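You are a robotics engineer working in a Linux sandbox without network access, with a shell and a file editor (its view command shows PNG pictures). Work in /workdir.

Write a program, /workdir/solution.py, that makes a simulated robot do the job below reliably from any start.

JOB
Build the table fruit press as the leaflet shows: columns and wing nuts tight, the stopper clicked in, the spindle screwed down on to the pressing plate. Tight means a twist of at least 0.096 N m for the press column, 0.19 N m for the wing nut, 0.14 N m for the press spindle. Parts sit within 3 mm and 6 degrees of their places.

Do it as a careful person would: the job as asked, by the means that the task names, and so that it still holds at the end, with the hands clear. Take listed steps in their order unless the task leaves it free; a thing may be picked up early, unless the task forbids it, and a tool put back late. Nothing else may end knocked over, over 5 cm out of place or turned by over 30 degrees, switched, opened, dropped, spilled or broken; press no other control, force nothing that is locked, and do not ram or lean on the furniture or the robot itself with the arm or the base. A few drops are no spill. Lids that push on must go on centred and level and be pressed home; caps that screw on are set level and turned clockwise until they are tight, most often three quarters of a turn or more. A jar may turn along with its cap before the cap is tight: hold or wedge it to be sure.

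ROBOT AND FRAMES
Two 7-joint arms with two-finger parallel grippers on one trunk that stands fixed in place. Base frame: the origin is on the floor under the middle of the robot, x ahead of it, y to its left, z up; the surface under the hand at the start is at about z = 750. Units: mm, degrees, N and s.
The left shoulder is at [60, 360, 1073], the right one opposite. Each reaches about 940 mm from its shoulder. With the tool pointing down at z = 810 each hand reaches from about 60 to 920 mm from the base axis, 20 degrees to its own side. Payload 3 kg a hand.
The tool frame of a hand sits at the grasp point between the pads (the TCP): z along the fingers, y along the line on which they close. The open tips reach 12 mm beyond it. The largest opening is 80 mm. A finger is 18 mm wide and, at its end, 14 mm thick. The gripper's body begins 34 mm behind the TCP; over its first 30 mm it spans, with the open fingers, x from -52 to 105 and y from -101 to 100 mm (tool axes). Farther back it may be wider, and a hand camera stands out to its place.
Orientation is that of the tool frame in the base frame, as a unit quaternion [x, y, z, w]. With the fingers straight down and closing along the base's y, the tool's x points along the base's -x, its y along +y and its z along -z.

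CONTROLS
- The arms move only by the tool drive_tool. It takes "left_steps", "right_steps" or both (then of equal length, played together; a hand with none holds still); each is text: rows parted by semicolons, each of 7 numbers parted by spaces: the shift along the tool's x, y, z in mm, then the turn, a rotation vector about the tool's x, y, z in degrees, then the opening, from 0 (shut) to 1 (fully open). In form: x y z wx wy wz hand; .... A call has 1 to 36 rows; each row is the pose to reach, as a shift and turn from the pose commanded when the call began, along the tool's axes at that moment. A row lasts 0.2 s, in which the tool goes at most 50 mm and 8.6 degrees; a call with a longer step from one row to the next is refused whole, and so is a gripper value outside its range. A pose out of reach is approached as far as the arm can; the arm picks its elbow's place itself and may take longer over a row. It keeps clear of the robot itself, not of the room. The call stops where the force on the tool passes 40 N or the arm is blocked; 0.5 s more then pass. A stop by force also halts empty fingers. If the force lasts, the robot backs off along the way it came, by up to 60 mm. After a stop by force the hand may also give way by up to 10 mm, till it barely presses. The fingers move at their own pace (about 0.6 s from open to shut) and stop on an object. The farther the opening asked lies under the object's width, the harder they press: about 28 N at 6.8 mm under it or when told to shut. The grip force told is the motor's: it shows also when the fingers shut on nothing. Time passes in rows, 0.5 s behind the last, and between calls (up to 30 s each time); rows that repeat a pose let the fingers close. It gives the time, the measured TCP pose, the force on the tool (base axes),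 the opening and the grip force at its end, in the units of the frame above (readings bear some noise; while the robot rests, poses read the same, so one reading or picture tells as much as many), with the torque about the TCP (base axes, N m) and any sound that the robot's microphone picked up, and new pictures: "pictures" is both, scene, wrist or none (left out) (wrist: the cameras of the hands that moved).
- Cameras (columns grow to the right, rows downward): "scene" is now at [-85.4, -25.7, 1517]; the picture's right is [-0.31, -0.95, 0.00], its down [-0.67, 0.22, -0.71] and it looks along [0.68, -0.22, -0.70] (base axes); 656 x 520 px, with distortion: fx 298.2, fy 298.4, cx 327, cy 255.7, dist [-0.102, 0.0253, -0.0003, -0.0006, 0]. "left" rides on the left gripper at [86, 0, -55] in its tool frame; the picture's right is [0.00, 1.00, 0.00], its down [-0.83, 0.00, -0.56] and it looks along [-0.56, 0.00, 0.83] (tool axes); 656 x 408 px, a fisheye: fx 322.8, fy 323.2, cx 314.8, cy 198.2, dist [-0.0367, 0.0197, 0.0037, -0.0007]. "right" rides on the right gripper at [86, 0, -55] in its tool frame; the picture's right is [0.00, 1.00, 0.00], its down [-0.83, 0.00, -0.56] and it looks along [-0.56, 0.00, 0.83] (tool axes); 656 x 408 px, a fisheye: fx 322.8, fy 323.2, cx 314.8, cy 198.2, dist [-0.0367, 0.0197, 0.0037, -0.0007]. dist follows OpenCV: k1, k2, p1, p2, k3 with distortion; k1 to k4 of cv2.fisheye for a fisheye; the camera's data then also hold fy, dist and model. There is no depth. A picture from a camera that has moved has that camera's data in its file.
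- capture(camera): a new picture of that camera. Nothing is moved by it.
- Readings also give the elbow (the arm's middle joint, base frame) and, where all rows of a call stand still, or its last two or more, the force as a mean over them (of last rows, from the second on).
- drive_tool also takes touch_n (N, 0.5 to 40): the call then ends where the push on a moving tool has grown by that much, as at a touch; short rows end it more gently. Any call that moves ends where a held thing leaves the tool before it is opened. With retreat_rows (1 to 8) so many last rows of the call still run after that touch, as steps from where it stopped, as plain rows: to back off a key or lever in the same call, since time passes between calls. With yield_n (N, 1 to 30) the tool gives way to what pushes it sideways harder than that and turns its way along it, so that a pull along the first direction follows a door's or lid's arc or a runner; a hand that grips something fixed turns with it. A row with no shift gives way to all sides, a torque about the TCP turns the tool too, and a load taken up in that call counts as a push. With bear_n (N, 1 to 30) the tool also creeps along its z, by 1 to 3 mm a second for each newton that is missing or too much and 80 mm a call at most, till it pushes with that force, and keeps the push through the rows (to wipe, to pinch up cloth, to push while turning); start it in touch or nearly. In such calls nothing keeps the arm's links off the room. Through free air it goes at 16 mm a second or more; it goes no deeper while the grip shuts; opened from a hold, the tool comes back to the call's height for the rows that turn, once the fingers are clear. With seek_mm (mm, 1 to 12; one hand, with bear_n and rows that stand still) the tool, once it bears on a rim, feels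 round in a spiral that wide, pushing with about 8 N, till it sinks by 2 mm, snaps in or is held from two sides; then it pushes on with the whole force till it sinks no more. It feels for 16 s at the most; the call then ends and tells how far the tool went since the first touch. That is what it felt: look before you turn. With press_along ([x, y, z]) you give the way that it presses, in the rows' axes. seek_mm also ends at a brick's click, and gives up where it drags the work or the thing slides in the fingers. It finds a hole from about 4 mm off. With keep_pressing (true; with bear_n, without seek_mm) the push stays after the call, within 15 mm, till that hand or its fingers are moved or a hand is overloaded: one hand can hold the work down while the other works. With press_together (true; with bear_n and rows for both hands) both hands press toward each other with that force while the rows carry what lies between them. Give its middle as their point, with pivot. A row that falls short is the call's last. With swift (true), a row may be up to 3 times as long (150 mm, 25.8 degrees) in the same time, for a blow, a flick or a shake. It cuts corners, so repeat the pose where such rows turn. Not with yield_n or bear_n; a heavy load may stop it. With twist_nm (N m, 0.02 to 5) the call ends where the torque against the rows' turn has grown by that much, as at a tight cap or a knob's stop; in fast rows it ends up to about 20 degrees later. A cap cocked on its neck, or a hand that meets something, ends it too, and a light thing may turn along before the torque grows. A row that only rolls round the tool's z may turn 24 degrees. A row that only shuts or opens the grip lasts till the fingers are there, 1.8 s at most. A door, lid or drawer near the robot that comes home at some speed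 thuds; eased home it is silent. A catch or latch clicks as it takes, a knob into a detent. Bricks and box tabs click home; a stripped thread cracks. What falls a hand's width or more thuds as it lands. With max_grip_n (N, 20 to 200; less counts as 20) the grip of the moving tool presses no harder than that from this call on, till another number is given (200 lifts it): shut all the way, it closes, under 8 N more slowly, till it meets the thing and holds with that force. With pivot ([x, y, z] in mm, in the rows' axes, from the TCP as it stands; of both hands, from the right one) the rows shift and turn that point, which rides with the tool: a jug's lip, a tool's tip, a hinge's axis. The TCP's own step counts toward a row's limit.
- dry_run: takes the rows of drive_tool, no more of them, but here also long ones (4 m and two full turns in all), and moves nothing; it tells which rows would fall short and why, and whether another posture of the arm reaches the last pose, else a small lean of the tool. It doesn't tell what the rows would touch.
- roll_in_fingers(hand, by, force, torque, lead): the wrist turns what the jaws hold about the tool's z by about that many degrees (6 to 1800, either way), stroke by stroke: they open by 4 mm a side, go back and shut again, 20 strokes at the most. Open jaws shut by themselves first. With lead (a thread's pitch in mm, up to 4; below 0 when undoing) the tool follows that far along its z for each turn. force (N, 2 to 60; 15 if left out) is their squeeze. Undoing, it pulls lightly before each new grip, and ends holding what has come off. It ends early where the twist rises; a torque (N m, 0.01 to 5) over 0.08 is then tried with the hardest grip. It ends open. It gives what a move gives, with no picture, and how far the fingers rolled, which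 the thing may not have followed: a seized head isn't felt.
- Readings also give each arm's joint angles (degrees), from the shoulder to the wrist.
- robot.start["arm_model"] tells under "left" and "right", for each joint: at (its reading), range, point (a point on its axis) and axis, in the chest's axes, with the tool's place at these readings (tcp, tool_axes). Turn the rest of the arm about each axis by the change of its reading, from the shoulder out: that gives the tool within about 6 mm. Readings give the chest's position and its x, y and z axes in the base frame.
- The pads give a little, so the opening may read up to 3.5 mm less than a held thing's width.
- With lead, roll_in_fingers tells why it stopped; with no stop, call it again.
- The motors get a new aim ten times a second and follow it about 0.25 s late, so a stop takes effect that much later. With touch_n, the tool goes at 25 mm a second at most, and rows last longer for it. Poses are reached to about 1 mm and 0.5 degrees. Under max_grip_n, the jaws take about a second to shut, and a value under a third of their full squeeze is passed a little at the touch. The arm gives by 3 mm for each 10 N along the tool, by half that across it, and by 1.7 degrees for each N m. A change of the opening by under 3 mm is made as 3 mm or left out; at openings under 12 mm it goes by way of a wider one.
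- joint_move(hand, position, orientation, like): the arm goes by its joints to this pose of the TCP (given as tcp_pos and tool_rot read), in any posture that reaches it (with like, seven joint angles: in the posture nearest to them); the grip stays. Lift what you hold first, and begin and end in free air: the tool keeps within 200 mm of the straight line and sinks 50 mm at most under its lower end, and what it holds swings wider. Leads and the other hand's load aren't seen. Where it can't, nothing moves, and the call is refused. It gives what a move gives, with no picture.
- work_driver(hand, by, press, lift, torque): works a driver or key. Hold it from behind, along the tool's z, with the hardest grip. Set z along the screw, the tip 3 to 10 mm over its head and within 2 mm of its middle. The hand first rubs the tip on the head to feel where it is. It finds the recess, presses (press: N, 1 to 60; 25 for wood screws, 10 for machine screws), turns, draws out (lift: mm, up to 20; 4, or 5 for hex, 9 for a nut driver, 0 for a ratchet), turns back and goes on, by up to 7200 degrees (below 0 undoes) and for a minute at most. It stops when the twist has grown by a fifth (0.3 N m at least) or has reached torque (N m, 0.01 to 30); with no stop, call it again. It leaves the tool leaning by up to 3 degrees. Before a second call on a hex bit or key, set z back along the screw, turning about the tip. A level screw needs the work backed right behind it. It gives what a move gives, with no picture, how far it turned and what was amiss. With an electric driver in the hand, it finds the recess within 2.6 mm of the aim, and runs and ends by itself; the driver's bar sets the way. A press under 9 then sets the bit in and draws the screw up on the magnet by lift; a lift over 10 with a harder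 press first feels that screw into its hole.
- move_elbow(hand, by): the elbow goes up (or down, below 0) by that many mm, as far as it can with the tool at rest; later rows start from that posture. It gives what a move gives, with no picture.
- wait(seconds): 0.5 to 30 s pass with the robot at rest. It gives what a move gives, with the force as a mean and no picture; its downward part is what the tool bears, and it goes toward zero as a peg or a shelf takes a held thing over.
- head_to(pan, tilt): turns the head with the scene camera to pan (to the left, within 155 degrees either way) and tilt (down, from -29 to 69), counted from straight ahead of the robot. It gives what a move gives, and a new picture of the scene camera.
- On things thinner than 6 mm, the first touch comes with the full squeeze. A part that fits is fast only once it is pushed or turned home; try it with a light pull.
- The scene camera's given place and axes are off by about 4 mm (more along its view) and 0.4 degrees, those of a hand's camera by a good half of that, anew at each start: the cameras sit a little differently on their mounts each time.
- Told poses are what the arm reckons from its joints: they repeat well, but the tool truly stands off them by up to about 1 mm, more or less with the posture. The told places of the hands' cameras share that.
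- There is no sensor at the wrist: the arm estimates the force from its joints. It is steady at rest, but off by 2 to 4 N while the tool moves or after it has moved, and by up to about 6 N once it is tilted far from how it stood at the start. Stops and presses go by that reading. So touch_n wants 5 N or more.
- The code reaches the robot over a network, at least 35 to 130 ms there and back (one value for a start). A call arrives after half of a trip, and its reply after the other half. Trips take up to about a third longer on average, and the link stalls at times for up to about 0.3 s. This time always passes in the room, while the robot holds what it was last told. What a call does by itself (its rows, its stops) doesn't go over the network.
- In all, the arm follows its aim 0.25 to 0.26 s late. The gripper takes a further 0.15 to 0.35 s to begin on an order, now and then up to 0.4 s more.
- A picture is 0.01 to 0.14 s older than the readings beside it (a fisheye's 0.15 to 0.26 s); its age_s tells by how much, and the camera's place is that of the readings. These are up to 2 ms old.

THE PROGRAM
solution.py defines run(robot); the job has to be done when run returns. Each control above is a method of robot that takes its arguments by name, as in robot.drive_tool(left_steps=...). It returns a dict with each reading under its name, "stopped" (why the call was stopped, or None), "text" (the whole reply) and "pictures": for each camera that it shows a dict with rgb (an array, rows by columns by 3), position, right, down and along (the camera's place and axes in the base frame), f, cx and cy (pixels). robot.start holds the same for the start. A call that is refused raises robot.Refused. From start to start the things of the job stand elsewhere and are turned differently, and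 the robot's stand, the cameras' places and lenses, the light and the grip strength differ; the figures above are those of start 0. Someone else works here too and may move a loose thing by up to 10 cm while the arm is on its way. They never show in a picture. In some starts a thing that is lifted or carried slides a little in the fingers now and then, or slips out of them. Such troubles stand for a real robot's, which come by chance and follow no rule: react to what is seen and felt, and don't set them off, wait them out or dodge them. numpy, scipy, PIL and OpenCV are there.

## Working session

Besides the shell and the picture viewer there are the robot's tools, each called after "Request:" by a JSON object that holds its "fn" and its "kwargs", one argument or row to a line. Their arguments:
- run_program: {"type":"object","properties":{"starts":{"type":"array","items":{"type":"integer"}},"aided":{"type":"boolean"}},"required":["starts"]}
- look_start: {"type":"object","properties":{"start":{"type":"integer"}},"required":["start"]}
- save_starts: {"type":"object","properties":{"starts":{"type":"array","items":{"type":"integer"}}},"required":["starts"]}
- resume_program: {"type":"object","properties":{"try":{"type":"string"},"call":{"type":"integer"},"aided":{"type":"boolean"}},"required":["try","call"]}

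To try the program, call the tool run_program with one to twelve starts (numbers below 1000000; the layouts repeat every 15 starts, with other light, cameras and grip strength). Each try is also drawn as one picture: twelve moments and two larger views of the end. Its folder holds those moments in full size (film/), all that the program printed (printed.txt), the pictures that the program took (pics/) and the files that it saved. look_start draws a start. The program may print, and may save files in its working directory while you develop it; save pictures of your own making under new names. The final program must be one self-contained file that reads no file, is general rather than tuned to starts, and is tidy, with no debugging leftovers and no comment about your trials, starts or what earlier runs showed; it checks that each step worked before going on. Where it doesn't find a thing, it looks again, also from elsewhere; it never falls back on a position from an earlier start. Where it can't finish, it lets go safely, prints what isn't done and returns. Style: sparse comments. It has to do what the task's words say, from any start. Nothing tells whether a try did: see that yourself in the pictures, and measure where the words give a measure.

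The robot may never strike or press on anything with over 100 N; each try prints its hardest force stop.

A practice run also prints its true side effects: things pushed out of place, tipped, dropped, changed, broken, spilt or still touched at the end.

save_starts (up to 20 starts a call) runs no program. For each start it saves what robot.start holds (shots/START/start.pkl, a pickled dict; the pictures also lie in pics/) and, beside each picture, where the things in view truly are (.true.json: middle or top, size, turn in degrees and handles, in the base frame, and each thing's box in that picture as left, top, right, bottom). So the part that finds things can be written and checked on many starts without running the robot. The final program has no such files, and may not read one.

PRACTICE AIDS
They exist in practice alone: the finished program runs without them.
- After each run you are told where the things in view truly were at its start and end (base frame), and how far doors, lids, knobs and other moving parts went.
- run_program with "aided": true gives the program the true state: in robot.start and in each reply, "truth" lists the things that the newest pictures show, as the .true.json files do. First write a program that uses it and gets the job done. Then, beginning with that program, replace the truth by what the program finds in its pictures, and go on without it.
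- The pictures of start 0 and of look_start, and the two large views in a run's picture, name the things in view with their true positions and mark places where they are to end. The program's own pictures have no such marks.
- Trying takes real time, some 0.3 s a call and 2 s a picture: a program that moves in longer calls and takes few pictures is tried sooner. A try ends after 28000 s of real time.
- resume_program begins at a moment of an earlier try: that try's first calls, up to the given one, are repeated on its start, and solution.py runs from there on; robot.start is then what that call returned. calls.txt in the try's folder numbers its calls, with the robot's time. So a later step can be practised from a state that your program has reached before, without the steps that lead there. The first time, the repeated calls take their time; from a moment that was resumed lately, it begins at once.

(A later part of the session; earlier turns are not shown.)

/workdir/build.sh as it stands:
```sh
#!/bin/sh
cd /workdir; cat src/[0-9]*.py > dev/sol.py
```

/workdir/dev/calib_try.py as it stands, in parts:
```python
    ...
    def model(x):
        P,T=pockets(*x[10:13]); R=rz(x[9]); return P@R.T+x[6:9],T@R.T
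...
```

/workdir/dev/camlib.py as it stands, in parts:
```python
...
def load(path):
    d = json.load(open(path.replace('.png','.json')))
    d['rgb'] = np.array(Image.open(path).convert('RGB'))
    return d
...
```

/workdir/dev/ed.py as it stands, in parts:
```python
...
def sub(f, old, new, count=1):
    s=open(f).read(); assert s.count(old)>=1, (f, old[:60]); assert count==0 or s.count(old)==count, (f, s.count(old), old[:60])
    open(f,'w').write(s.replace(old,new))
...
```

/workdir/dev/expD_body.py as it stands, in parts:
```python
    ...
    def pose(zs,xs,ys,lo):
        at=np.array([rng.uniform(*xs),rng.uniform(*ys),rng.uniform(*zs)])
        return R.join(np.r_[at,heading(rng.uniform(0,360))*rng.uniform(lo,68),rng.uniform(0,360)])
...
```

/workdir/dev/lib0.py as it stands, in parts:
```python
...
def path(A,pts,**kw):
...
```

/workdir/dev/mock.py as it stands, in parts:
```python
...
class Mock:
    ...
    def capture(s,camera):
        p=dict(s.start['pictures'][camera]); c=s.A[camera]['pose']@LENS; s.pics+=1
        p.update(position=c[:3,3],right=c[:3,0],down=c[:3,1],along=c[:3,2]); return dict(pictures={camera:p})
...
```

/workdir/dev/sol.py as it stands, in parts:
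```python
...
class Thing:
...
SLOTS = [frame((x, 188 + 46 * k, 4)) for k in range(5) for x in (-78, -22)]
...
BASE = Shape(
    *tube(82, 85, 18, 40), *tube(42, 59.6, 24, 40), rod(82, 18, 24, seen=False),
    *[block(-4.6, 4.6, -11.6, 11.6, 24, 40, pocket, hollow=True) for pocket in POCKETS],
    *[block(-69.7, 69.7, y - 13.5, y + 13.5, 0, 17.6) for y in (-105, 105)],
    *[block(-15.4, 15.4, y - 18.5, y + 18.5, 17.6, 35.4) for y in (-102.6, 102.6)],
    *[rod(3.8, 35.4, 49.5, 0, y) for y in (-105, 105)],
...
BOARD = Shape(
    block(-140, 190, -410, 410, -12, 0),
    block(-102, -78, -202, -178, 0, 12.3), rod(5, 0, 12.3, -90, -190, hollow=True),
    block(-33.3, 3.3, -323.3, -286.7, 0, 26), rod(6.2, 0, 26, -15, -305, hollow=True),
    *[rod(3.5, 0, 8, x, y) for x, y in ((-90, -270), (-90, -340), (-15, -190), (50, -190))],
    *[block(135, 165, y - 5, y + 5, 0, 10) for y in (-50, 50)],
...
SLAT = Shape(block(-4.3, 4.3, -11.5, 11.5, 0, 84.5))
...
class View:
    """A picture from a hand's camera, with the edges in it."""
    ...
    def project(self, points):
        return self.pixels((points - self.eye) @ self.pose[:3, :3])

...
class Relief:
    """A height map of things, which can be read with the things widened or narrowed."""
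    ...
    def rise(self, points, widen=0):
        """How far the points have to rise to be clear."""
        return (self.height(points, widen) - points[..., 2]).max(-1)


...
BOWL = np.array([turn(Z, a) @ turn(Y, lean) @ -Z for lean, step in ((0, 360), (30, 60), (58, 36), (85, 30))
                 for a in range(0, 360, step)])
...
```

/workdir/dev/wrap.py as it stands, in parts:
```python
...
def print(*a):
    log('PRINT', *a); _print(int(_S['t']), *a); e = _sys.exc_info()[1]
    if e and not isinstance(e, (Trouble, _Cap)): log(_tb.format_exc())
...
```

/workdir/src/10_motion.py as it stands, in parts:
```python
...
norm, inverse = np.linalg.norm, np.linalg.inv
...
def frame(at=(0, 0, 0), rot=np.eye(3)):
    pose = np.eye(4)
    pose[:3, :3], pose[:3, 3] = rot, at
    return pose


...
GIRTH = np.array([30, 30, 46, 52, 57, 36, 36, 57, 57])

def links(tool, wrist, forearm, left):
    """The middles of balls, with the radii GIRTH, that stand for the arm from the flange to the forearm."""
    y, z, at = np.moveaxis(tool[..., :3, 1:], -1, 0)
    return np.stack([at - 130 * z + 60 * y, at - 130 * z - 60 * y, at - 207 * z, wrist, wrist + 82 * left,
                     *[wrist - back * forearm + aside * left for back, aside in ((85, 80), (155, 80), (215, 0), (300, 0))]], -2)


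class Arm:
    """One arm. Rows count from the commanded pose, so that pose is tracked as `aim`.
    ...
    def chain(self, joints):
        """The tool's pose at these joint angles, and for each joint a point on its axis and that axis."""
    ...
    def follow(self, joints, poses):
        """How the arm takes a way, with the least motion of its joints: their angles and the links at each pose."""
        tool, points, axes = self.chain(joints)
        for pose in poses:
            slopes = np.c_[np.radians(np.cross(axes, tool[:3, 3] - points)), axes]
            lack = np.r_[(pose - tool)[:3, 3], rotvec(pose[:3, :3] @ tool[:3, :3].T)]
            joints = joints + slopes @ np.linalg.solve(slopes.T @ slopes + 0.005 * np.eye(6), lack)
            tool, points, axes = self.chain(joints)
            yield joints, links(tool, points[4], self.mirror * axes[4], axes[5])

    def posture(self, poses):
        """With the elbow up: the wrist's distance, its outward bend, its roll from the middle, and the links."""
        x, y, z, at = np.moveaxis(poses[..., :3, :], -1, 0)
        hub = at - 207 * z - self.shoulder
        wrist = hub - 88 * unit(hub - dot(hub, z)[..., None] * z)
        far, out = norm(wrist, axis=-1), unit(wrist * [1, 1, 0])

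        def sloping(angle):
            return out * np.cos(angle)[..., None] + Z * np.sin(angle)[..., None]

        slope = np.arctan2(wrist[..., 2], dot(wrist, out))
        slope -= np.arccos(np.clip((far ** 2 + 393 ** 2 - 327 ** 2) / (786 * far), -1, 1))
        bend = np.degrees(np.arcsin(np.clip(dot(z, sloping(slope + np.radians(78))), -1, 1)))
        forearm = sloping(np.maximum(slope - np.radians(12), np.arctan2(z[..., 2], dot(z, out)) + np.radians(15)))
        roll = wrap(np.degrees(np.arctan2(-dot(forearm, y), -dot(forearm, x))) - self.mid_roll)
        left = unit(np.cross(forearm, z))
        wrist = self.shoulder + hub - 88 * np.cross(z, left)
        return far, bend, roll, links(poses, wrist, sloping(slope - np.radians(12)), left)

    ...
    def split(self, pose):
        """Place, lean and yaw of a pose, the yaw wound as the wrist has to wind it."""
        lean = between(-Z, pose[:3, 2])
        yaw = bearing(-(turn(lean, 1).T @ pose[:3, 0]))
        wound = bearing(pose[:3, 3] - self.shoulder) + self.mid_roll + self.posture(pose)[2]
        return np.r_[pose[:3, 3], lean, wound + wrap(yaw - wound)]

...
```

```bash
cd /workdir && for f in $(grep -l "hardest press" runs/*/log.txt); do echo $f; grep -B4 -m1 "hardest press" $f | cut -c1-260; done; grep -h "stops so far" runs/035*/log.txt | head -3; sed -n 60,200p runs/036_start604/calls.txt | tr '\n' ';' | sed 's/ s drive_tool/ d/g; s/ s dry_run/ ?/g; s/ s capture/ CAP/g'; python3 - <<'E'
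import cv2,numpy as np,json
d='runs/036_start604/pics/'
fs='121_right 124_right 131_left 145_left 151_left 155_left 163_left 166_left 171_left 178_left 181_left 188_left'.split()
ims=[]
for f in fs:
    im=cv2.imread(d+f+'.png'); cv2.putText(im,f,(5,20),0,.7,(0,255,0),2); ims.append(cv2.resize(im,None,fx=.75,fy=.75,interpolation=cv2.INTER_AREA)); j=json.load(open(d+f+'.json')); print(f,j['position'],j['along'])
cv2.imwrite('/tmp/a.png',np.vstack([np.hstack(ims[i:i+4]) for i in (0,4,8)]))
E
```

```text
runs/018_start180/log.txt
 685  986.8   .r travel/go n10 [ 618.7 -508.7  899.8] L59 Y63 g11.0 F [ 2.  2. -0.] T-0.07 q [114, 1, -70] stopped in row 2 (right hand): the arm was blocked (forearm on something outside); the commanded pose is now t  
 685  986.8 PRINT spindle, while laying it down: the right arm did not get there
 686  988.0   .r lower_here/feel n16 [ 621.4 -508.2  898.8] L59 Y63 g11.0 F [ 2.  1. -0.] T-0.20 q [114, 1, -69] stopped in row 4 (right hand): the arm was blocked (forearm on something outside); the commanded pose is now t  
 687  989.4   .r let_go/fingers n2 [ 621.4 -508.3  898.9] L59 Y63 g24.0 F [2. 2. 0.] T-0.18 q [114, 1, -69]   
 687  989.4   TEXT the right forearm leant on something, up to 37 N / hardest press of base, trunk or arm so far: 63 N / stops so far: 5, the hardest at 40 N
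runs/018_start65/log.txt
 481  651.2 > lay_down
 481  651.2 PRINT nut, while laying it down: there is no room for it
 482  652.8   .r lower_here/feel n7 [ 617.7 -401.1  806. ] L38 Y9 g37.0 F [ 2. -1. -4.] T-0.11 q [-68, 46, -39] stopped in row 4 (right hand): the arm was blocked (forearm on something outside); the commanded pose is now t  
 483  654.1   .r let_go/fingers n2 [ 618.  -401.1  805.9] L37 Y9 g50.2 F [ 2. -1. -4.] T-0.12 q [-68, 46, -39]   
 483  654.1   TEXT the right forearm leant on something, up to 14 N / hardest press of base, trunk or arm so far: 44 N / stops so far: 2
60 80.7 CAP;61 110.7 ?;62 113.9 d;63 114.0 CAP;64 114.1 ?;65 116.2 d;66 116.3 CAP;67 124.1 ?;68 124.2 ?;69 126.8 d;70 126.8 CAP;71 127.7 d;72 129.5 d;73 130.7 d;74 131.4 d;75 132.8 d;76 133.7 d;77 133.8 ?;78 134.5 d;79 135.7 d;80 137.0 d;81 137.2 ?;82 139.2 d;83 139.3 CAP;84 139.4 ?;85 141.6 d;86 141.6 CAP;87 149.2 ?;88 149.3 ?;89 152.1 d;90 152.2 CAP;91 153.0 d;92 154.8 d;93 155.9 d;94 156.6 d;95 158.0 d;96 158.9 d;97 159.1 ?;98 163.4 d;99 163.5 CAP;100 164.4 d;101 165.9 d;102 167.3 d;103 168.6 d;104 168.8 ?;105 171.0 d;106 171.1 CAP;107 171.2 ?;108 173.2 d;109 173.2 CAP;110 173.8 ?;111 177.9 d;112 178.0 ?;113 178.1 ?;114 182.3 d;115 182.3 CAP;116 183.9 d;117 185.7 d;118 187.1 d;119 188.6 d;120 189.9 d;121 190.9 d;122 191.0 ?;123 192.7 d;124 194.0 d;125 195.4 d;126 195.5 ?;127 197.4 d;128 197.5 CAP;129 199.2 d;130 202.1 s joint_move;131 202.2 ?;132 206.7 d;133 206.8 CAP;134 207.5 ?;135 207.6 ?;136 209.4 d;137 209.5 CAP;138 210.3 d;139 211.9 d;140 212.8 d;141 214.2 d;142 214.3 ?;143 216.6 d;144 216.7 CAP;145 216.8 ?;146 219.7 d;147 219.8 CAP;148 220.7 ?;149 220.8 ?;150 224.2 d;151 224.2 CAP;152 225.3 d;153 226.7 d;154 227.7 d;155 229.1 d;156 229.2 ?;157 231.5 d;158 231.5 CAP;159 231.7 ?;160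 234.6 d;161 234.7 CAP;162 235.9 ?;163 239.9 d;164 241.1 ?;165 241.2 ?;166 245.3 d;167 245.4 CAP;168 246.2 d;169 248.0 d;170 249.3 d;171 250.1 d;172 254.4 d;173 255.4 d;174 255.5 ?;175 261.3 d;176 261.4 CAP;177 262.2 d;178 264.0 d;179 265.3 d;180 266.6 d;181 268.0 d;182 268.4 ?;183 273.6 d;184 273.7 ?;185 273.7 ?;186 276.3 d;187 276.4 CAP;188 277.2 d;189 279.0 d;190 280.3 d;191 281.3 d;192 281.4 ?;193 285.7 d;194 285.8 CAP;195 286.7 d;196 287.9 d;197 287.9 CAP;198 288.8 d;199 290.1 d;200 290.9 d;121_right [676.6, -36.5, 934.9] [0.5627, 0.0006, -0.8266]
124_right [788.3, -149.0, 936.1] [-0.0011, 0.5576, -0.8301]
131_left [658.1, -34.0, 819.8] [0.8683, -0.0137, -0.4959]
145_left [668.1, 0.8, 941.5] [0.4884, -0.2788, -0.8268]
151_left [824.9, -55.0, 966.7] [-0.2959, 0.0014, -0.9552]
155_left [787.2, -33.9, 898.9] [-0.0143, 0.0008, -0.9999]
163_left [840.3, -19.5, 960.1] [-0.2889, -0.0769, -0.9543]
166_left [652.5, -0.1, 967.4] [0.5433, -0.143, -0.8273]
171_left [774.7, -34.9, 903.4] [0.1194, 0.0014, -0.9929]
178_left [839.4, -18.4, 958.6] [-0.2881, -0.0737, -0.9548]
181_left [652.3, 0.2, 967.1] [0.5388, -0.1438, -0.8301]
188_left [661.1, -34.1, 822.3] [0.8673, -0.006, -0.4977]
```

View /tmp/a.png

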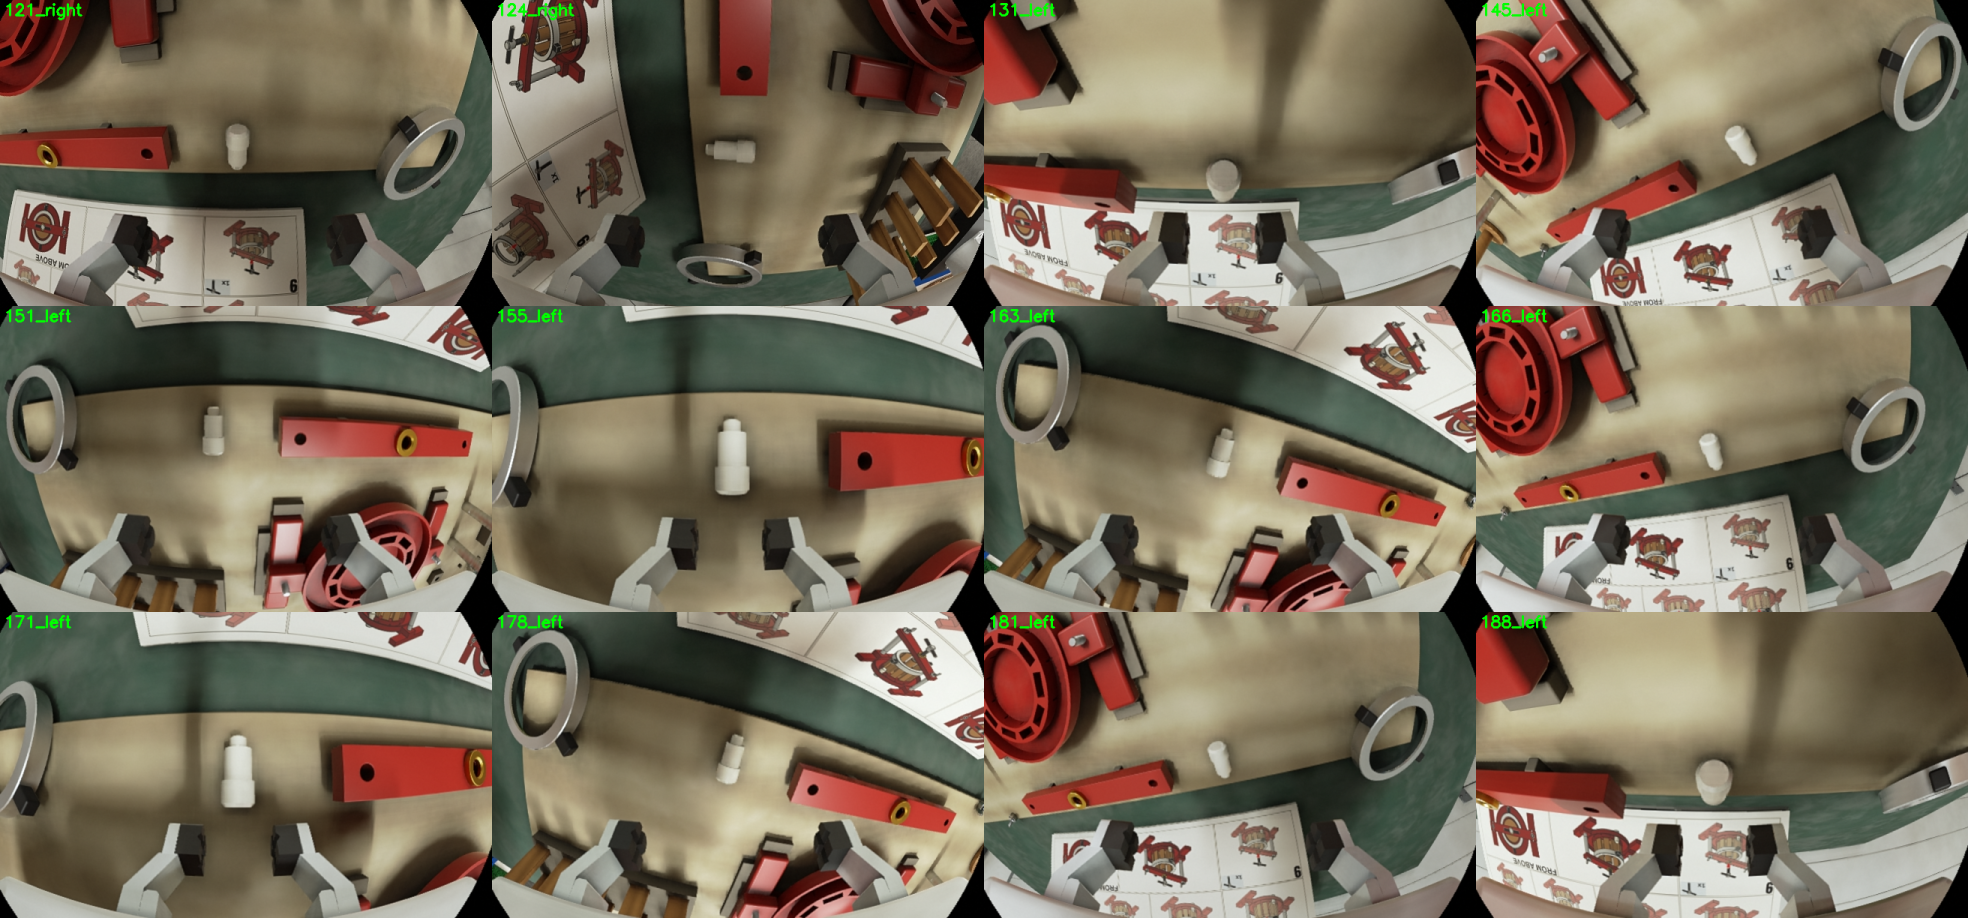

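```bash
cd /workdir && cat > solution.py <<'E'
def run(robot):
    print(robot.start['text'][:2000])
    robot.capture(camera='scene')
E
```

```text
(no output)
```

Request:
{"fn": "resume_program", "kwargs": {
  "try": "036_start604",
  "call": 139
}}

```text
start 604: the program ran to its end; ended at 212 s after 1 calls; force stops 0; side effects: none; picture: runs/038_start604/film.png
truly, at the start (base frame, mm): basket slat middle [552.0, 162.0, 808.0], turned 0.0 degrees; basket slat middle [552.0, 116.0, 808.0], turned 0.0 degrees; basket slat middle [552.0, 70.0, 808.0], turned 0.0 degrees; basket slat middle [552.0, 24.0, 808.0], turned 0.0 degrees; basket slat middle [552.0, -22.0, 808.0], turned 0.0 degrees; basket slat middle [608.0, 162.0, 808.0], turned 0.0 degrees; basket slat middle [608.0, 116.0, 808.0], turned 0.0 degrees; basket slat middle [608.0, 70.0, 808.0], turned 0.0 degrees; basket slat middle [608.0, 24.0, 808.0], turned 0.0 degrees; basket slat middle [608.0, -22.0, 808.0], turned 0.0 degrees; basket hoop middle [802.0, 165.0, 769.0], turned -39.0 degrees; pressing plate middle [720.0, -584.0, 811.0], turned 60.0 degrees; cross bar middle [780.0, -210.0, 783.0], turned -90.0 degrees; drain stopper middle [512.0, -139.0, 770.0], turned -137.0 degrees; press column middle [615.0, -400.0, 825.0], turned -90.0 degrees; press column middle [680.0, -400.0, 825.0], turned -90.0 degrees
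truly, at the end (base frame, mm): basket slat middle [552.0, 162.0, 808.0], turned 0.0 degrees; basket slat middle [552.0, 116.0, 808.0], turned 0.0 degrees; basket slat middle [552.0, 70.0, 808.0], turned 0.0 degrees; basket slat middle [552.0, 24.0, 808.0], turned 0.0 degrees; basket slat middle [552.0, -22.0, 808.0], turned 0.0 degrees; basket slat middle [608.0, 162.0, 808.0], turned 0.0 degrees; basket slat middle [608.0, 116.0, 808.0], turned 0.0 degrees; basket slat middle [608.0, 70.0, 808.0], turned 0.0 degrees; basket slat middle [608.0, 24.0, 808.0], turned 0.0 degrees; basket slat middle [608.0, -22.0, 808.0], turned 0.0 degrees; basket hoop middle [802.0, 165.0, 769.0], turned -39.0 degrees; pressing plate middle [720.0, -584.0, 811.0], turned 60.0 degrees; cross bar middle [780.0, -210.0, 783.0], turned -90.0 degrees; drain stopper middle [783.0, -36.0, 771.0], turned 75.0 degrees; press column middle [615.0, -400.0, 825.0], turned -90.0 degrees; press column middle [680.0, -400.0, 825.0], turned -90.0 degrees
time: 211.9
left_tcp_pos: [759.9, -34.4, 785.6]
left_tool_rot: [0.958, -0.002, 0.288, 0.0]
left_ft_force: [-0.2, -0.8, 1.0]
left_ft_torque: [0.06, 0.11, 0.04]
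left_finger_gap: 29.0
left_gripper_force: 0.1
left_joint angles: [24.6, 60.5, 6.1, 74.7, -56.0, 23.5, -105.9]
left_elbow: [343.1, 220.9, 1157.0]
right_tcp_pos: [380.8, -539.5, 1100.0]
right_tool_rot: [-0.001, 1.0, 0.0, -0.002]
right_ft_force: [1.7, -1.1, 1.8]
right_ft_torque: [-0.06, 0.12, 0.06]
right_finger_gap: 80.1
right_gripper_force: 0.0
right_joint angles: [0.4, -37.3, -25.8, 146.0, -16.4, 69.4, -14.8]
right_elbow: [-72.1, -397.0, 1369.0]
left joints allow a turn about the tool's z of: [110.0, -280.0]
the left forearm leant on something, up to 17 N
chest position: [0.0, -0.1, 1073.0]
chest axes: [[1.0, 0.0, 0.0], [0.0, 1.0, 0.0], [0.0, 0.0, 1.0]]
head pan, tilt: [-12.3, 45.2]
stops so far: 1
stopped in row 6 (left hand): the arm was blocked; the commanded pose is now the measured one
```

```bash
cd /workdir && cp dev/sol.py solution.py; ls runs/038*/pics
```

```text
160_scene.json
160_scene.png
```

```bash
cd /workdir && python3 - <<'E'
import cv2
im=cv2.imread('runs/038_start604/pics/160_scene.png'); cv2.imwrite('/tmp/a.png',cv2.resize(im[130:430,100:500],None,fx=3,fy=3,interpolation=cv2.INTER_CUBIC))
E
cat dev/mock.py | head -60; cat > dev/t67.py <<'E'
import sys; sys.path.insert(0,'/workdir/dev')
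from dl import *
import pickle
st=pickle.load(open('/workdir/shots/4/start.pkl','rb'))
class R: start=st
a=Arm(R,'left')
q=np.array([24.6, 60.5, 6.1, 74.7, -56.0, 23.5, -105.9])
tool,pts,axes=a.chain(q); print(tool); print(pts); print(axes)
b=links(tool,pts[4],a.mirror*axes[4],axes[5]); print(np.c_[b,GIRTH,b[:,2]-GIRTH])
print(np.c_[a.posture(tool)[3],GIRTH])
board=frame((630,-210,762))
things=[Thing(BASE,board),Thing(BOARD,board)]+[Thing(SLAT,board@s) for s in SLOTS]
r=Relief(things); print(r.rise(b[...,None,:]+GIRTH[:,None,None]*BOWL,12), r.rise(b[...,None,:]+GIRTH[:,None,None]*BOWL,0))
E
python3 dev/t67.py
```

```text
"""Kinematic stand-in for the robot with perfect sight: checks logic, row limits and collisions."""
from dl import *
import pickle, traceback, random
class Refused(Exception): pass
def depth(points,thing):
    p=carry(inverse(thing.pose),points); s=thing.shape
    p=p[((p>s.points.min(0)-1)&(p<s.points.max(0)+1)).all(1)]
    if not len(p): return -9
    return -((s.planes[...,:3]@p.T+s.planes[...,3:]).max(1)).min()
def grounded(p,g):
    r=rested(p.kind,p.pose,g)
    if norm(rotvec(r[:3,:3]@p.pose[:3,:3].T))<6 and abs(r[2,3]-p.pose[2,3])<3: return r
    rise=g.rise(carry(p.pose,p.shape.points),-2); return moved(p.pose,rise*Z) if abs(rise)<2.5 else p.pose
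class Mock:
    Refused=Refused
    def __init__(s,k,world=None,verbose=True,drops=0):
        s.start=pickle.load(open('/workdir/shots/%d/start.pkl'%k,'rb')); s.t=0; s.n=0; s.v=verbose; s.pics=0; s.drops=drops
        w=world or pickle.load(open('/workdir/dev/world%d.pkl'%k,'rb'))
        s.T=[Thing(sh,p) for sh,(n,p) in zip((BASE,BOARD,LABEL,TABLE,LEAFLET),w)]+[Part(KINDS[n],p) for n,p in w[5:]]
        for p in s.T[5:]: p.turned=0; p.pose=grounded(p,Relief(s.T[:5]))
        s.A={d:dict(pose=frame(s.start[d+'_tcp_pos'],Rotation.from_quat(s.start[d+'_tool_rot']).as_matrix()),gap=79.9,held=None,q=np.array(s.start[d+'_joint angles'])) for d in('left','right')}
        s.model={d:Arm(s,d) for d in s.A}; s.hits={}
    def reply(s,stopped=None,**kw):
        r=dict(stopped=stopped,text='',time=s.t,**kw); s.n+=1
        for d,a in s.A.items():
            r[d+'_tcp_pos']=a['pose'][:3,3]; r[d+'_tool_rot']=Rotation.from_matrix(a['pose'][:3,:3]).as_quat(); r[d+'_finger_gap']=a['gap']; r[d+'_joint angles']=a['q']
            h=a['held']; r[d+'_ft_force']=[0,0,0]; r[d+'_ft_torque']=[0,0,.5 if h and h.kind.thread and h.turned>h.kind.thread.degrees else 0]
        return r
    def capture(s,camera):
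        p=dict(s.start['pictures'][camera]); c=s.A[camera]['pose']@LENS; s.pics+=1
        p.update(position=c[:3,3],right=c[:3,0],down=c[:3,1],along=c[:3,2]); return dict(pictures={camera:p})
    def dry_run(s,**kw): return dict(text='every row is in reach')
    def joint_move(s,hand,position,**kw):
        s.t+=5; s.A[hand]['pose']=upright(position,0); s.A[hand]['q']=np.array(kw['like']); print('   (joint move)',hand,'LOADED' if s.A[hand]['held'] else '',[f.name for f in traceback.extract_stack() if f.filename.endswith('sol.py')][-4:-1]); return s.reply()
    def hole(s,p,pose):
        for host,hs in ((s.T[0],p.kind.seats),(s.T[1],p.kind.stands)):
            for l,d in hs:
                g=host.pose@l
                if norm((g-pose)[:2,3])<2 and tilt(pose)<8 and (pose-g)[2,3]<d+1: return g,host
        return None,None
    def drive_tool(s,swift=False,touch_n=None,bear_n=None,twist_nm=None,**kw):
        d='left' if 'left_steps' in kw else 'right'; a=s.A[d]; rows=[np.array(r.split(),float) for r in kw[d+'_steps'].split(';')]
        assert 1<=len(rows)<=36
        s.t+=.6; p0=a['pose']; prev=np.zeros(7); stop=None; heard=None
        for r in rows:
            dr=rotvec(turn(prev[3:6],1).T@turn(r[3:6],1)); lim=25.8 if swift else 24 if norm(dr[:2])<1e-3 else 8.6
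            if norm(r[:3]-prev[:3])>(150 if swift else 50) or norm(dr)>lim: raise Refused('row too long %s %s'%(r-prev,dr))
            prev=r
        if rows[-1][6]==0 and abs(np.array(rows)[:,:6]).max()<1e-3: rows=rows[-2:]
        if bear_n: s.t+=2; return s.reply(heard='snap' if bear_n>20 else None)
        for r in rows:
            s.t+=.2; goal=p0@nudge(r[:6]); start=a['pose']; rel=inverse(start)@goal; ch=np.r_[rel[:3,3],rotvec(rel[:3,:3])]
            o=r[6]*80; h=a['held']
            if h and o>a['gap']+1:
                g,host=s.hole(h,h.pose)
                if g is None:
                    rest=max((nearest_rest(h.kind,rs,downward(h.pose)) for rs,_ in h.kind.rests),key=lambda m:-m[2]@downward(h.pose))
                    rot=turn(between(h.pose[:3,:3]@-rest[2],-Z),1)@h.pose[:3,:3]; h.pose=frame(h.middle-rot@h.shape.middle,rot)
                    h.pose=moved(h.pose,Relief(s.T[:5]).rise(carry(h.pose,h.shape.points))*Z)
                elif not h.kind.thread or host is s.T[1]: h.pose=at_height(h.pose,g[2,3])
[[  0.83  -0.     0.55 760.05]
 [ -0.    -1.    -0.   -34.22]
 [  0.55  -0.    -0.83 785.25]
 [  0.     0.     0.     1.  ]]
[[  59.76  360.02 1073.  ]
 [  59.76  360.02 1073.  ]
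 [ 309.9   245.63 1228.63]
 [ 342.94  220.91 1157.2 ]
 [ 626.02   50.76  944.63]
 [ 626.02   50.76  944.63]
 [ 704.83  -34.09  868.62]]
[[ 0.    0.   -1.  ]
 [ 0.42  0.91  0.  ]
 [-0.79  0.36 -0.49]
 [ 0.46  0.88 -0.09]
 [-0.6   0.39  0.7 ]
 [ 0.8   0.27  0.53]
 [-0.55  0.    0.83]]
[[ 688.    -94.06  893.54   30.    863.54]
 [ 688.52   25.94  893.71   30.    863.71]
 [ 645.73  -33.97  957.82   46.    911.82]
 [ 626.02   50.76  944.63   52.    892.63]
 [ 691.87   72.88  988.21   57.    931.21]
 [ 639.62  105.07 1047.06   36.   1011.06]
 [ 597.91  132.03 1096.39   36.   1060.39]
 [ 497.91  133.56 1096.16   57.   1039.16]
 [ 447.27  166.29 1156.07   57.   1099.07]]
[[ 688.    -94.06  893.54   30.  ]
 [ 688.52   25.94  893.71   30.  ]
 [ 645.73  -33.97  957.82   46.  ]
 [ 626.98   51.09  945.27   52.  ]
 [ 693.08   72.11  989.02   57.  ]
 [ 644.41  101.14 1052.29   36.  ]
 [ 605.66  125.48 1105.26   36.  ]
 [ 507.97  125.83 1107.99   57.  ]
 [ 460.92  155.37 1172.32   57.  ]]
[ -83.94 -101.71  -67.48  -49.1  -169.21 -165.38 -209.89 -215.46 -363.87] [ -83.94 -101.71 -103.31 -120.1  -169.21 -177.48 -214.72 -277.16 -363.87]
```

View /tmp/a.png

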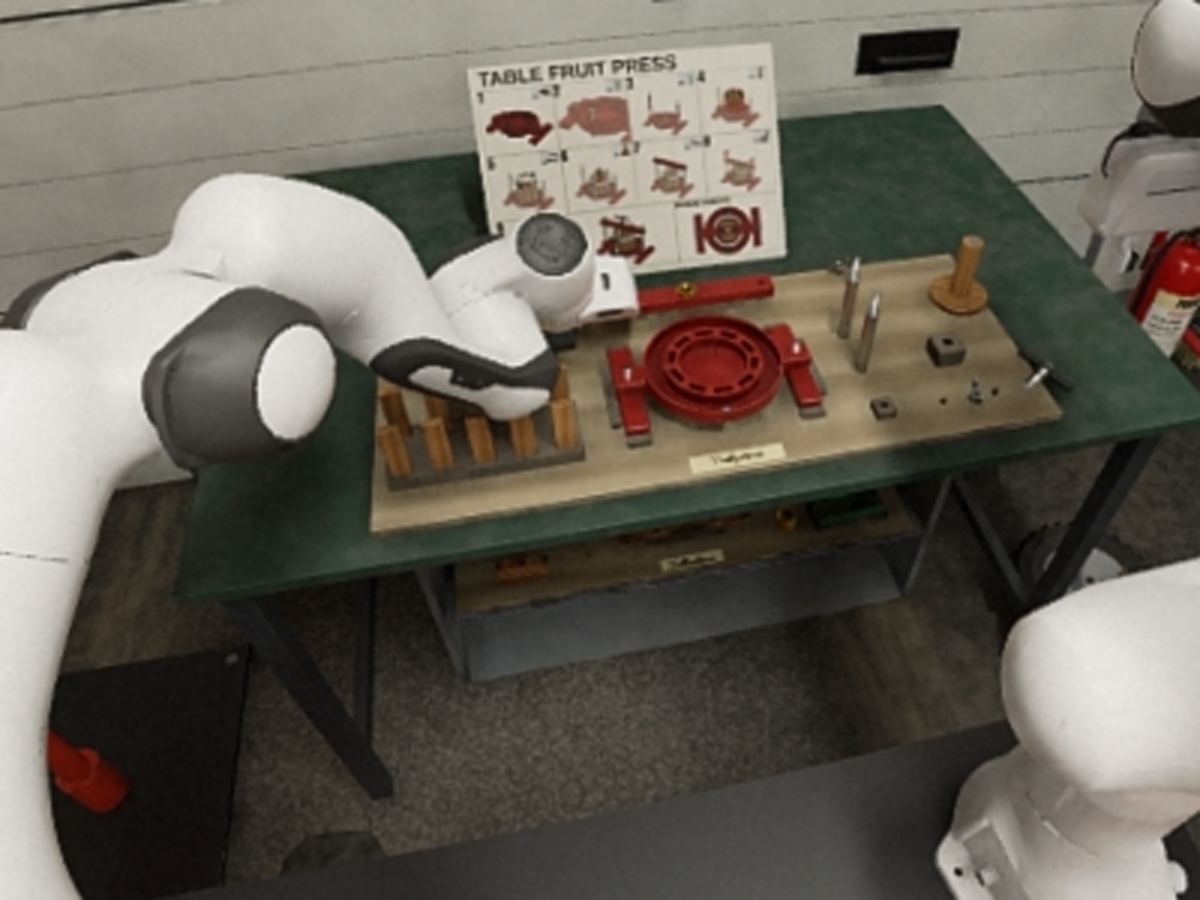

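```bash
cd /workdir && cat > dev/t67.py <<'E'
import sys; sys.path.insert(0,'/workdir/dev')
from dl import *
import pickle
st=pickle.load(open('/workdir/shots/4/start.pkl','rb'))
class R: start=st
def over(v,arms,qs,crop,s):
    im=cv2.resize(v.rgb,None,fx=s,fy=s,interpolation=cv2.INTER_CUBIC)
    for a,q in zip(arms,qs):
        tool,pts,axes=a.chain(np.array(q)); b=links(tool,pts[4],a.mirror*axes[4],axes[5]) if not hasattr(a,'balls') else a.balls(tool,pts,axes)
        for k,(p,r) in enumerate(zip(b,GIRTH)):
            uv=v.project(p); rr=norm(v.project(p+r*v.pose[:3,0])-uv)
            cv2.circle(im,tuple(((uv+.5)*s).astype(int)),int(rr*s),(255,0,0) if k in(4,5,6) else (0,200,255),1,cv2.LINE_AA)
    return im[crop[0]*s:crop[1]*s,crop[2]*s:crop[3]*s]
L,Rr=Arm(R,'left'),Arm(R,'right')
a=over(View(camlib.load('runs/038_start604/pics/160_scene.png')),[L,Rr],[[24.6, 60.5, 6.1, 74.7, -56.0, 23.5, -105.9],[0.4, -37.3, -25.8, 146.0, -16.4, 69.4, -14.8]],(100,400,50,600),2)
b=over(View(st['pictures']['scene']),[L,Rr],[L.joints,Rr.joints],(0,300,50,600),2)
cv2.imwrite('/tmp/a.png',np.vstack([a,b])[...,::-1])
for x in (L,Rr): print(x.side,x.mirror,x.model['axis'].round(2).tolist(),x.model['range'].tolist())
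E
python3 dev/t67.py
```

```text
left -1.0 [[0.0, 0.0, -1.0], [0.37, 0.93, 0.0], [-0.07, 0.03, -1.0], [0.43, 0.9, -0.01], [-0.73, 0.36, 0.58], [0.44, 0.9, -0.0], [0.0, 0.0, 1.0]] [[-164.0, 164.0], [-99.0, 99.0], [-164.0, 164.0], [6.0, 174.0], [-164.0, 164.0], [-33.0, 179.0], [-209.0, 119.0]]
right 1.0 [[0.0, 0.0, 1.0], [-0.07, 1.0, 0.0], [-0.39, -0.03, 0.92], [-0.15, 0.99, -0.03], [0.92, 0.13, -0.38], [-0.14, 0.99, -0.0], [0.0, -0.0, -1.0]] [[-164.0, 164.0], [-99.0, 99.0], [-164.0, 164.0], [6.0, 174.0], [-164.0, 164.0], [-33.0, 179.0], [-209.0, 119.0]]
```

View /tmp/a.png

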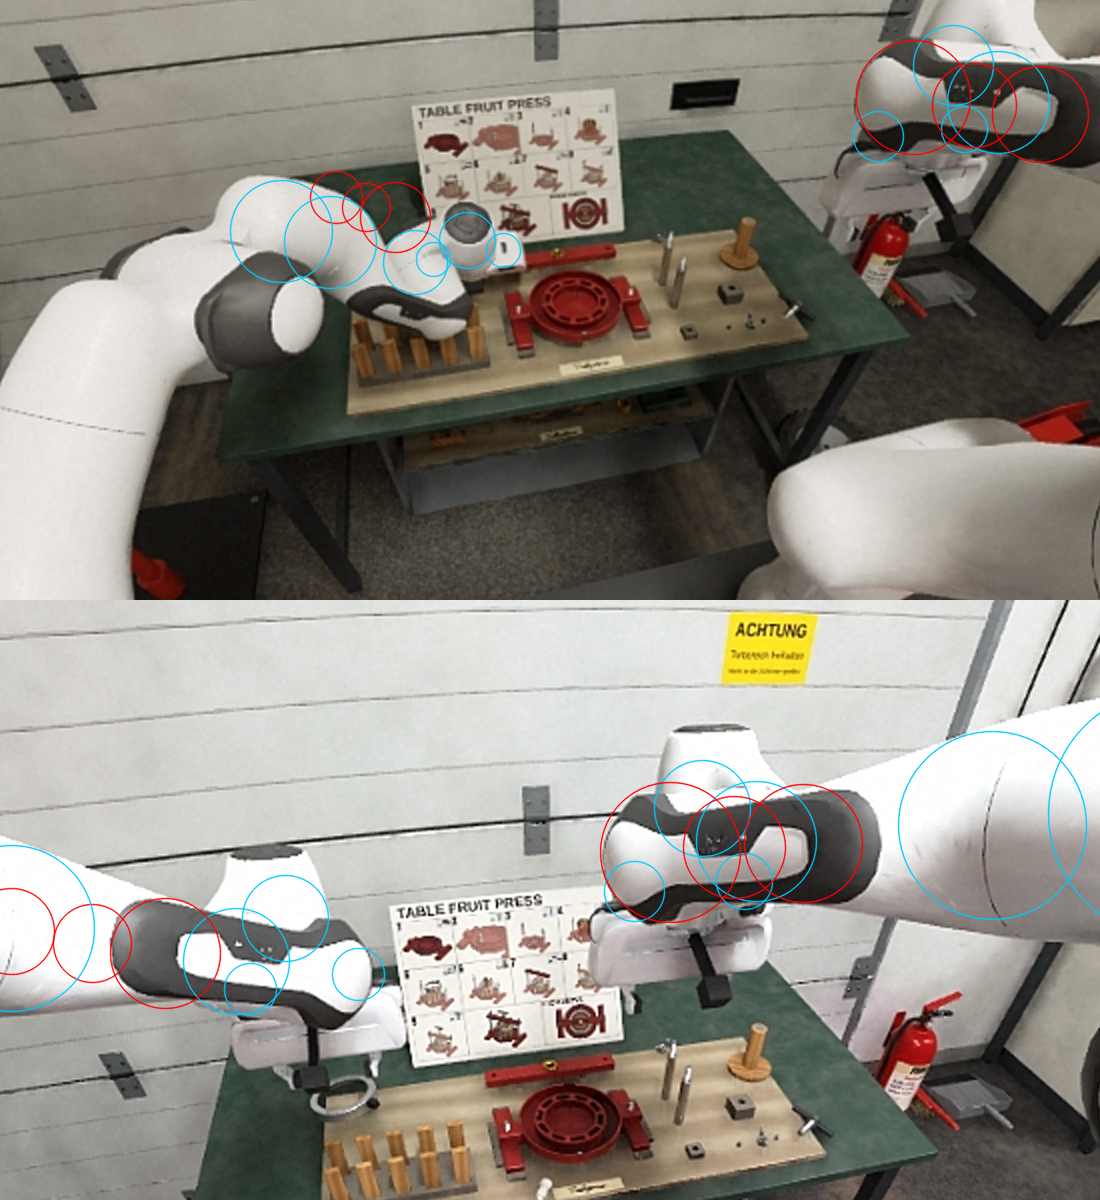

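```bash
cd /workdir && cat dev/ed.py; python3 - <<'E'
import sys; sys.path.insert(0,'/workdir/dev')
from ed import *
sub(M,'''def links(tool, wrist, forearm, left):
    """The middles of balls, with the radii GIRTH, that stand for the arm from the flange to the forearm."""
    y, z, at = np.moveaxis(tool[..., :3, 1:], -1, 0)
    return np.stack([at - 130 * z + 60 * y, at - 130 * z - 60 * y, at - 207 * z, wrist, wrist + 82 * left,
                     *[wrist - back * forearm + aside * left for back, aside in ((85, 80), (155, 80), (215, 0), (300, 0))]], -2)
''','''def links(tool, wrist, forearm, bulge):
    """The middles of balls, with the radii GIRTH, that stand for the arm from the flange to the forearm."""
    y, z, at = np.moveaxis(tool[..., :3, 1:], -1, 0)
    return np.stack([at - 130 * z + 60 * y, at - 130 * z - 60 * y, at - 207 * z, wrist, wrist + 82 * bulge,
                     *[wrist - back * forearm + out * bulge for back, out in ((85, 80), (155, 80), (215, 0), (300, 0))]], -2)
''')
sub(M,"links(tool, points[4], self.mirror * axes[4], axes[5])","links(tool, points[4], *self.mirror * axes[4:6])")
sub(M,"links(poses, wrist, sloping(slope - np.radians(12)), left)","links(poses, wrist, sloping(slope - np.radians(12)), self.mirror * left)")
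E
sh build.sh; sed -i 's/links(tool,pts\[4\],a.mirror\*axes\[4\],axes\[5\])/links(tool,pts[4],*a.mirror*axes[4:6])/' dev/t67.py; python3 dev/t67.py >/dev/null; sed -n 60,140p dev/mock.py
```

```text
import re
def sub(f, old, new, count=1):
    s=open(f).read(); assert s.count(old)>=1, (f, old[:60]); assert count==0 or s.count(old)==count, (f, s.count(old), old[:60])
    open(f,'w').write(s.replace(old,new))
def between(f, a, b, new):
    s=open(f).read(); i=s.index(a); j=s.index(b,i+1) if b else len(s)
    open(f,'w').write(s[:i]+new+s[j:])
M,S,V,W,P,J=['/workdir/src/%s.py'%n for n in ('10_motion','20_shapes','30_vision','35_world','40_plan','50_job')]
                elif not h.kind.thread or host is s.T[1]: h.pose=at_height(h.pose,g[2,3])
                a['held']=h=None
            if o==0 and not h and a['gap']>1:
                line=carry(start,np.outer(np.arange(-40,40,.5),Y)[:,None]+np.array([[x,0,z] for x in np.linspace(-8,8,9) for z in np.linspace(-5,11,9)]))
                line=line[abs(np.arange(-40,40,.5))<a['gap']/2]
                for p in s.T[5:]:
                    if norm(p.middle-start[:3,3])<p.shape.radius+20:
                        ins=[i for i,l in enumerate(line) if depth(l,p)>0]
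                        if ins: a['held']=h=p; a['hold']=inverse(start)@p.pose; a['gap']=(ins[-1]-ins[0]+1)*.5-.5
            if not h: a['gap']=o
            n=int(max(1,norm(ch[:3])/(.3 if touch_n else 12),norm(ch[3:])/6))
            for i in range(1,n+1):
                pose=start@nudge(ch*i/n)
                g,host=s.hole(h,h.pose) if h else (None,None)
                if h and h.kind.thread and host is s.T[0] and twist_nm:
                    th=h.kind.thread
                    if h.turned>th.degrees: stop='the torque grew'; break
                    h.turned+=ch[5]/n; h.pose=at_height(pose@a['hold'],g[2,3]-th.travel*h.turned/th.degrees)
                elif h:
                    new=pose@a['hold']
                    if touch_n and (new[2,3]<g[2,3] if g is not None else max(depth(carry(new,h.shape.points),t) for t in (s.T[1],s.T[3]))>.3): stop='touch on the row'; break
                    h.pose=new
                elif touch_n and max(depth(carry(pose,tips(a['gap'])),t) for t in s.T)>.3: stop='touch on the row'; break
                a['pose']=pose
                if touch_n and i<n: continue
                far,bend,roll,_=s.model[d].posture(pose)
                if far>722: s.hit('reach',int(far),1)
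                a['q'],balls=list(s.model[d].follow(a['q'],[pose]*2))[-1]; lo,hi=s.model[d].model['range'].T
                for k in range(7):
                    if not lo[k]<a['q'][k]<hi[k]: s.hit('joint',k+1,max(lo[k]-a['q'][k],a['q'][k]-hi[k]))
                if pose[2,2]>-.99:
                    for t in s.T:
                        if t is not h: s.hit('arm+5',t.kind.name if isinstance(t,Part) else 'fixed%d'%s.T.index(t),5+(GIRTH-norm(balls[:,None]-carry(t.pose,t.shape.points[::2]),axis=2).min(1)).max())
                pts=carry(pose,np.r_[tips(a['gap']),BODY])
                for t in s.T:
                    if t is h or norm(t.middle-pose[:3,3])>t.shape.radius+220: continue
                    nm=t.kind.name if isinstance(t,Part) else 'fixed%d'%s.T.index(t)
                    s.hit('hand',nm,depth(pts,t))
                    if h and g is None: s.hit(h.kind.name,nm,depth(carry(h.pose,h.shape.points),t)-.5)
            if stop: break
            if h and swift and not twist_nm and s.drops and random.random()<s.drops:
                rot=turn(Z,random.uniform(0,360))@random.choice(h.kind.rests)[0]; h.pose=frame(h.middle-rot@h.shape.middle,rot)
                h.pose=moved(h.pose,Relief([t for t in s.T if t is not h]).rise(carry(h.pose,h.shape.points))*Z); a['held']=None; a['gap']=0
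                print('   (dropped at',h.middle,')'); stop='the held thing left the tool'; break
        return s.reply(stop)
    def hit(s,a,b,dp):
        if dp>.4 and s.hits.get((a,b),-9)<s.n-3: s.hits[a,b]=s.n; print('   HIT',a,b,'%.1f'%dp,'call',s.n,[f.name for f in traceback.extract_stack() if f.filename.endswith('sol.py')][-4:])
def patch(m):
    def true(shape,pose):
        p=min((t for t in m.T if t.shape is shape),key=lambda t:norm(t.middle-carry(pose,shape.middle))).pose.copy()
        if shape in (STOPPER,COLUMN,PLATE): p=spun(p,Z,bearing((inverse(p)@pose)[:3,0]))
        elif shape in (SLAT,HOOP,BAR,NUT,SPINDLE) and (inverse(p)@pose)[0,0]<0: p=spun(p,Z,180)
        return p
    def locate_(kind,views,things,near=None,hints=(),reach=160):
        c=[t for t in m.T[5:] if t.kind is kind and all(norm(t.middle-o.middle)>9 for o in things if o.shape is t.shape) and (near is None or norm(t.middle-near)<reach)]
        return (.5,min(c,key=lambda t:0 if near is None else norm(t.middle-near)).pose.copy()) if c else (0,None)
    sol.fit=lambda shape,pose,*a,**k:true(shape,pose); sol.slid=lambda shape,pose,*a:pose; sol.View.still_shows=lambda *a:True
    sol.slide=lambda shape,poses,*a:true(shape,poses[0]); sol.agreement=lambda *a:.5; sol.find_fingers=lambda v:0
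    sol.locate=locate_; sol.View.explain=lambda *a:0
_plan=Job.plan; _sh=[0]
def plan(s,part,**kw):
    t=time.time(); leg=_plan(s,part,**kw); m=vars(s.robot).get('r',s.robot)
    if leg and m.v:
        a,b=[leg.arm.split(p@leg.grasp.pose) for p in (leg.source,leg.goal.host.pose@leg.goal.local)]
        print('%4d %-7s %s c%.1f %s %s lean%2.0f yaw%4.0f -> %s%s lean%2.0f yaw%4.0f grip%s o%d %.1fs'%(m.t,part.kind.name,leg.arm.side[0],leg.cost,'R' if leg.grasp.rough else ' ',a[:3].astype(int),norm(a[3:6]),a[6],'seat' if leg.goal.host is s.base else 'stand' if leg.goal.depth else 'spot',b[:3].astype(int),norm(b[3:6]),b[6],leg.grasp.pose[:3,3].round(),leg.grasp.opening-leg.grasp.width,time.time()-t))
    if sum(len(a.shunned) for a in s.arms)>_sh[0]: _sh[0]=sum(len(a.shunned) for a in s.arms); print('   (shunned %d)'%_sh[0])
    if not leg: qprint('NO LEG',part.kind.name,str(part.middle))
    return leg
Job.plan=plan
def setup(k,**kw):
    m=Mock(k,**kw); patch(m); j=Job(m); j.take_stock(); return m,j
_pr=print; _last=[None]
def qprint(*a):
    if a not in _last[-2:] or 'built' in a[0]: _pr(*a)
    e=sys.exc_info()[1]
    if e and not isinstance(e,Trouble): traceback.print_exc()
    _last.append(a)
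sol.print=qprint
if __name__=='__main__':
    for k in map(int,sys.argv[1:]):
        m=Mock(k); patch(m); _sh[0]=0; t=time.time(); print('== layout',k); sol.run(m); print('sim',int(m.t),'calls',m.n,'pics',m.pics,'cpu',int(time.time()-t),'MB',__import__('resource').getrusage(0).ru_maxrss//1024)
```

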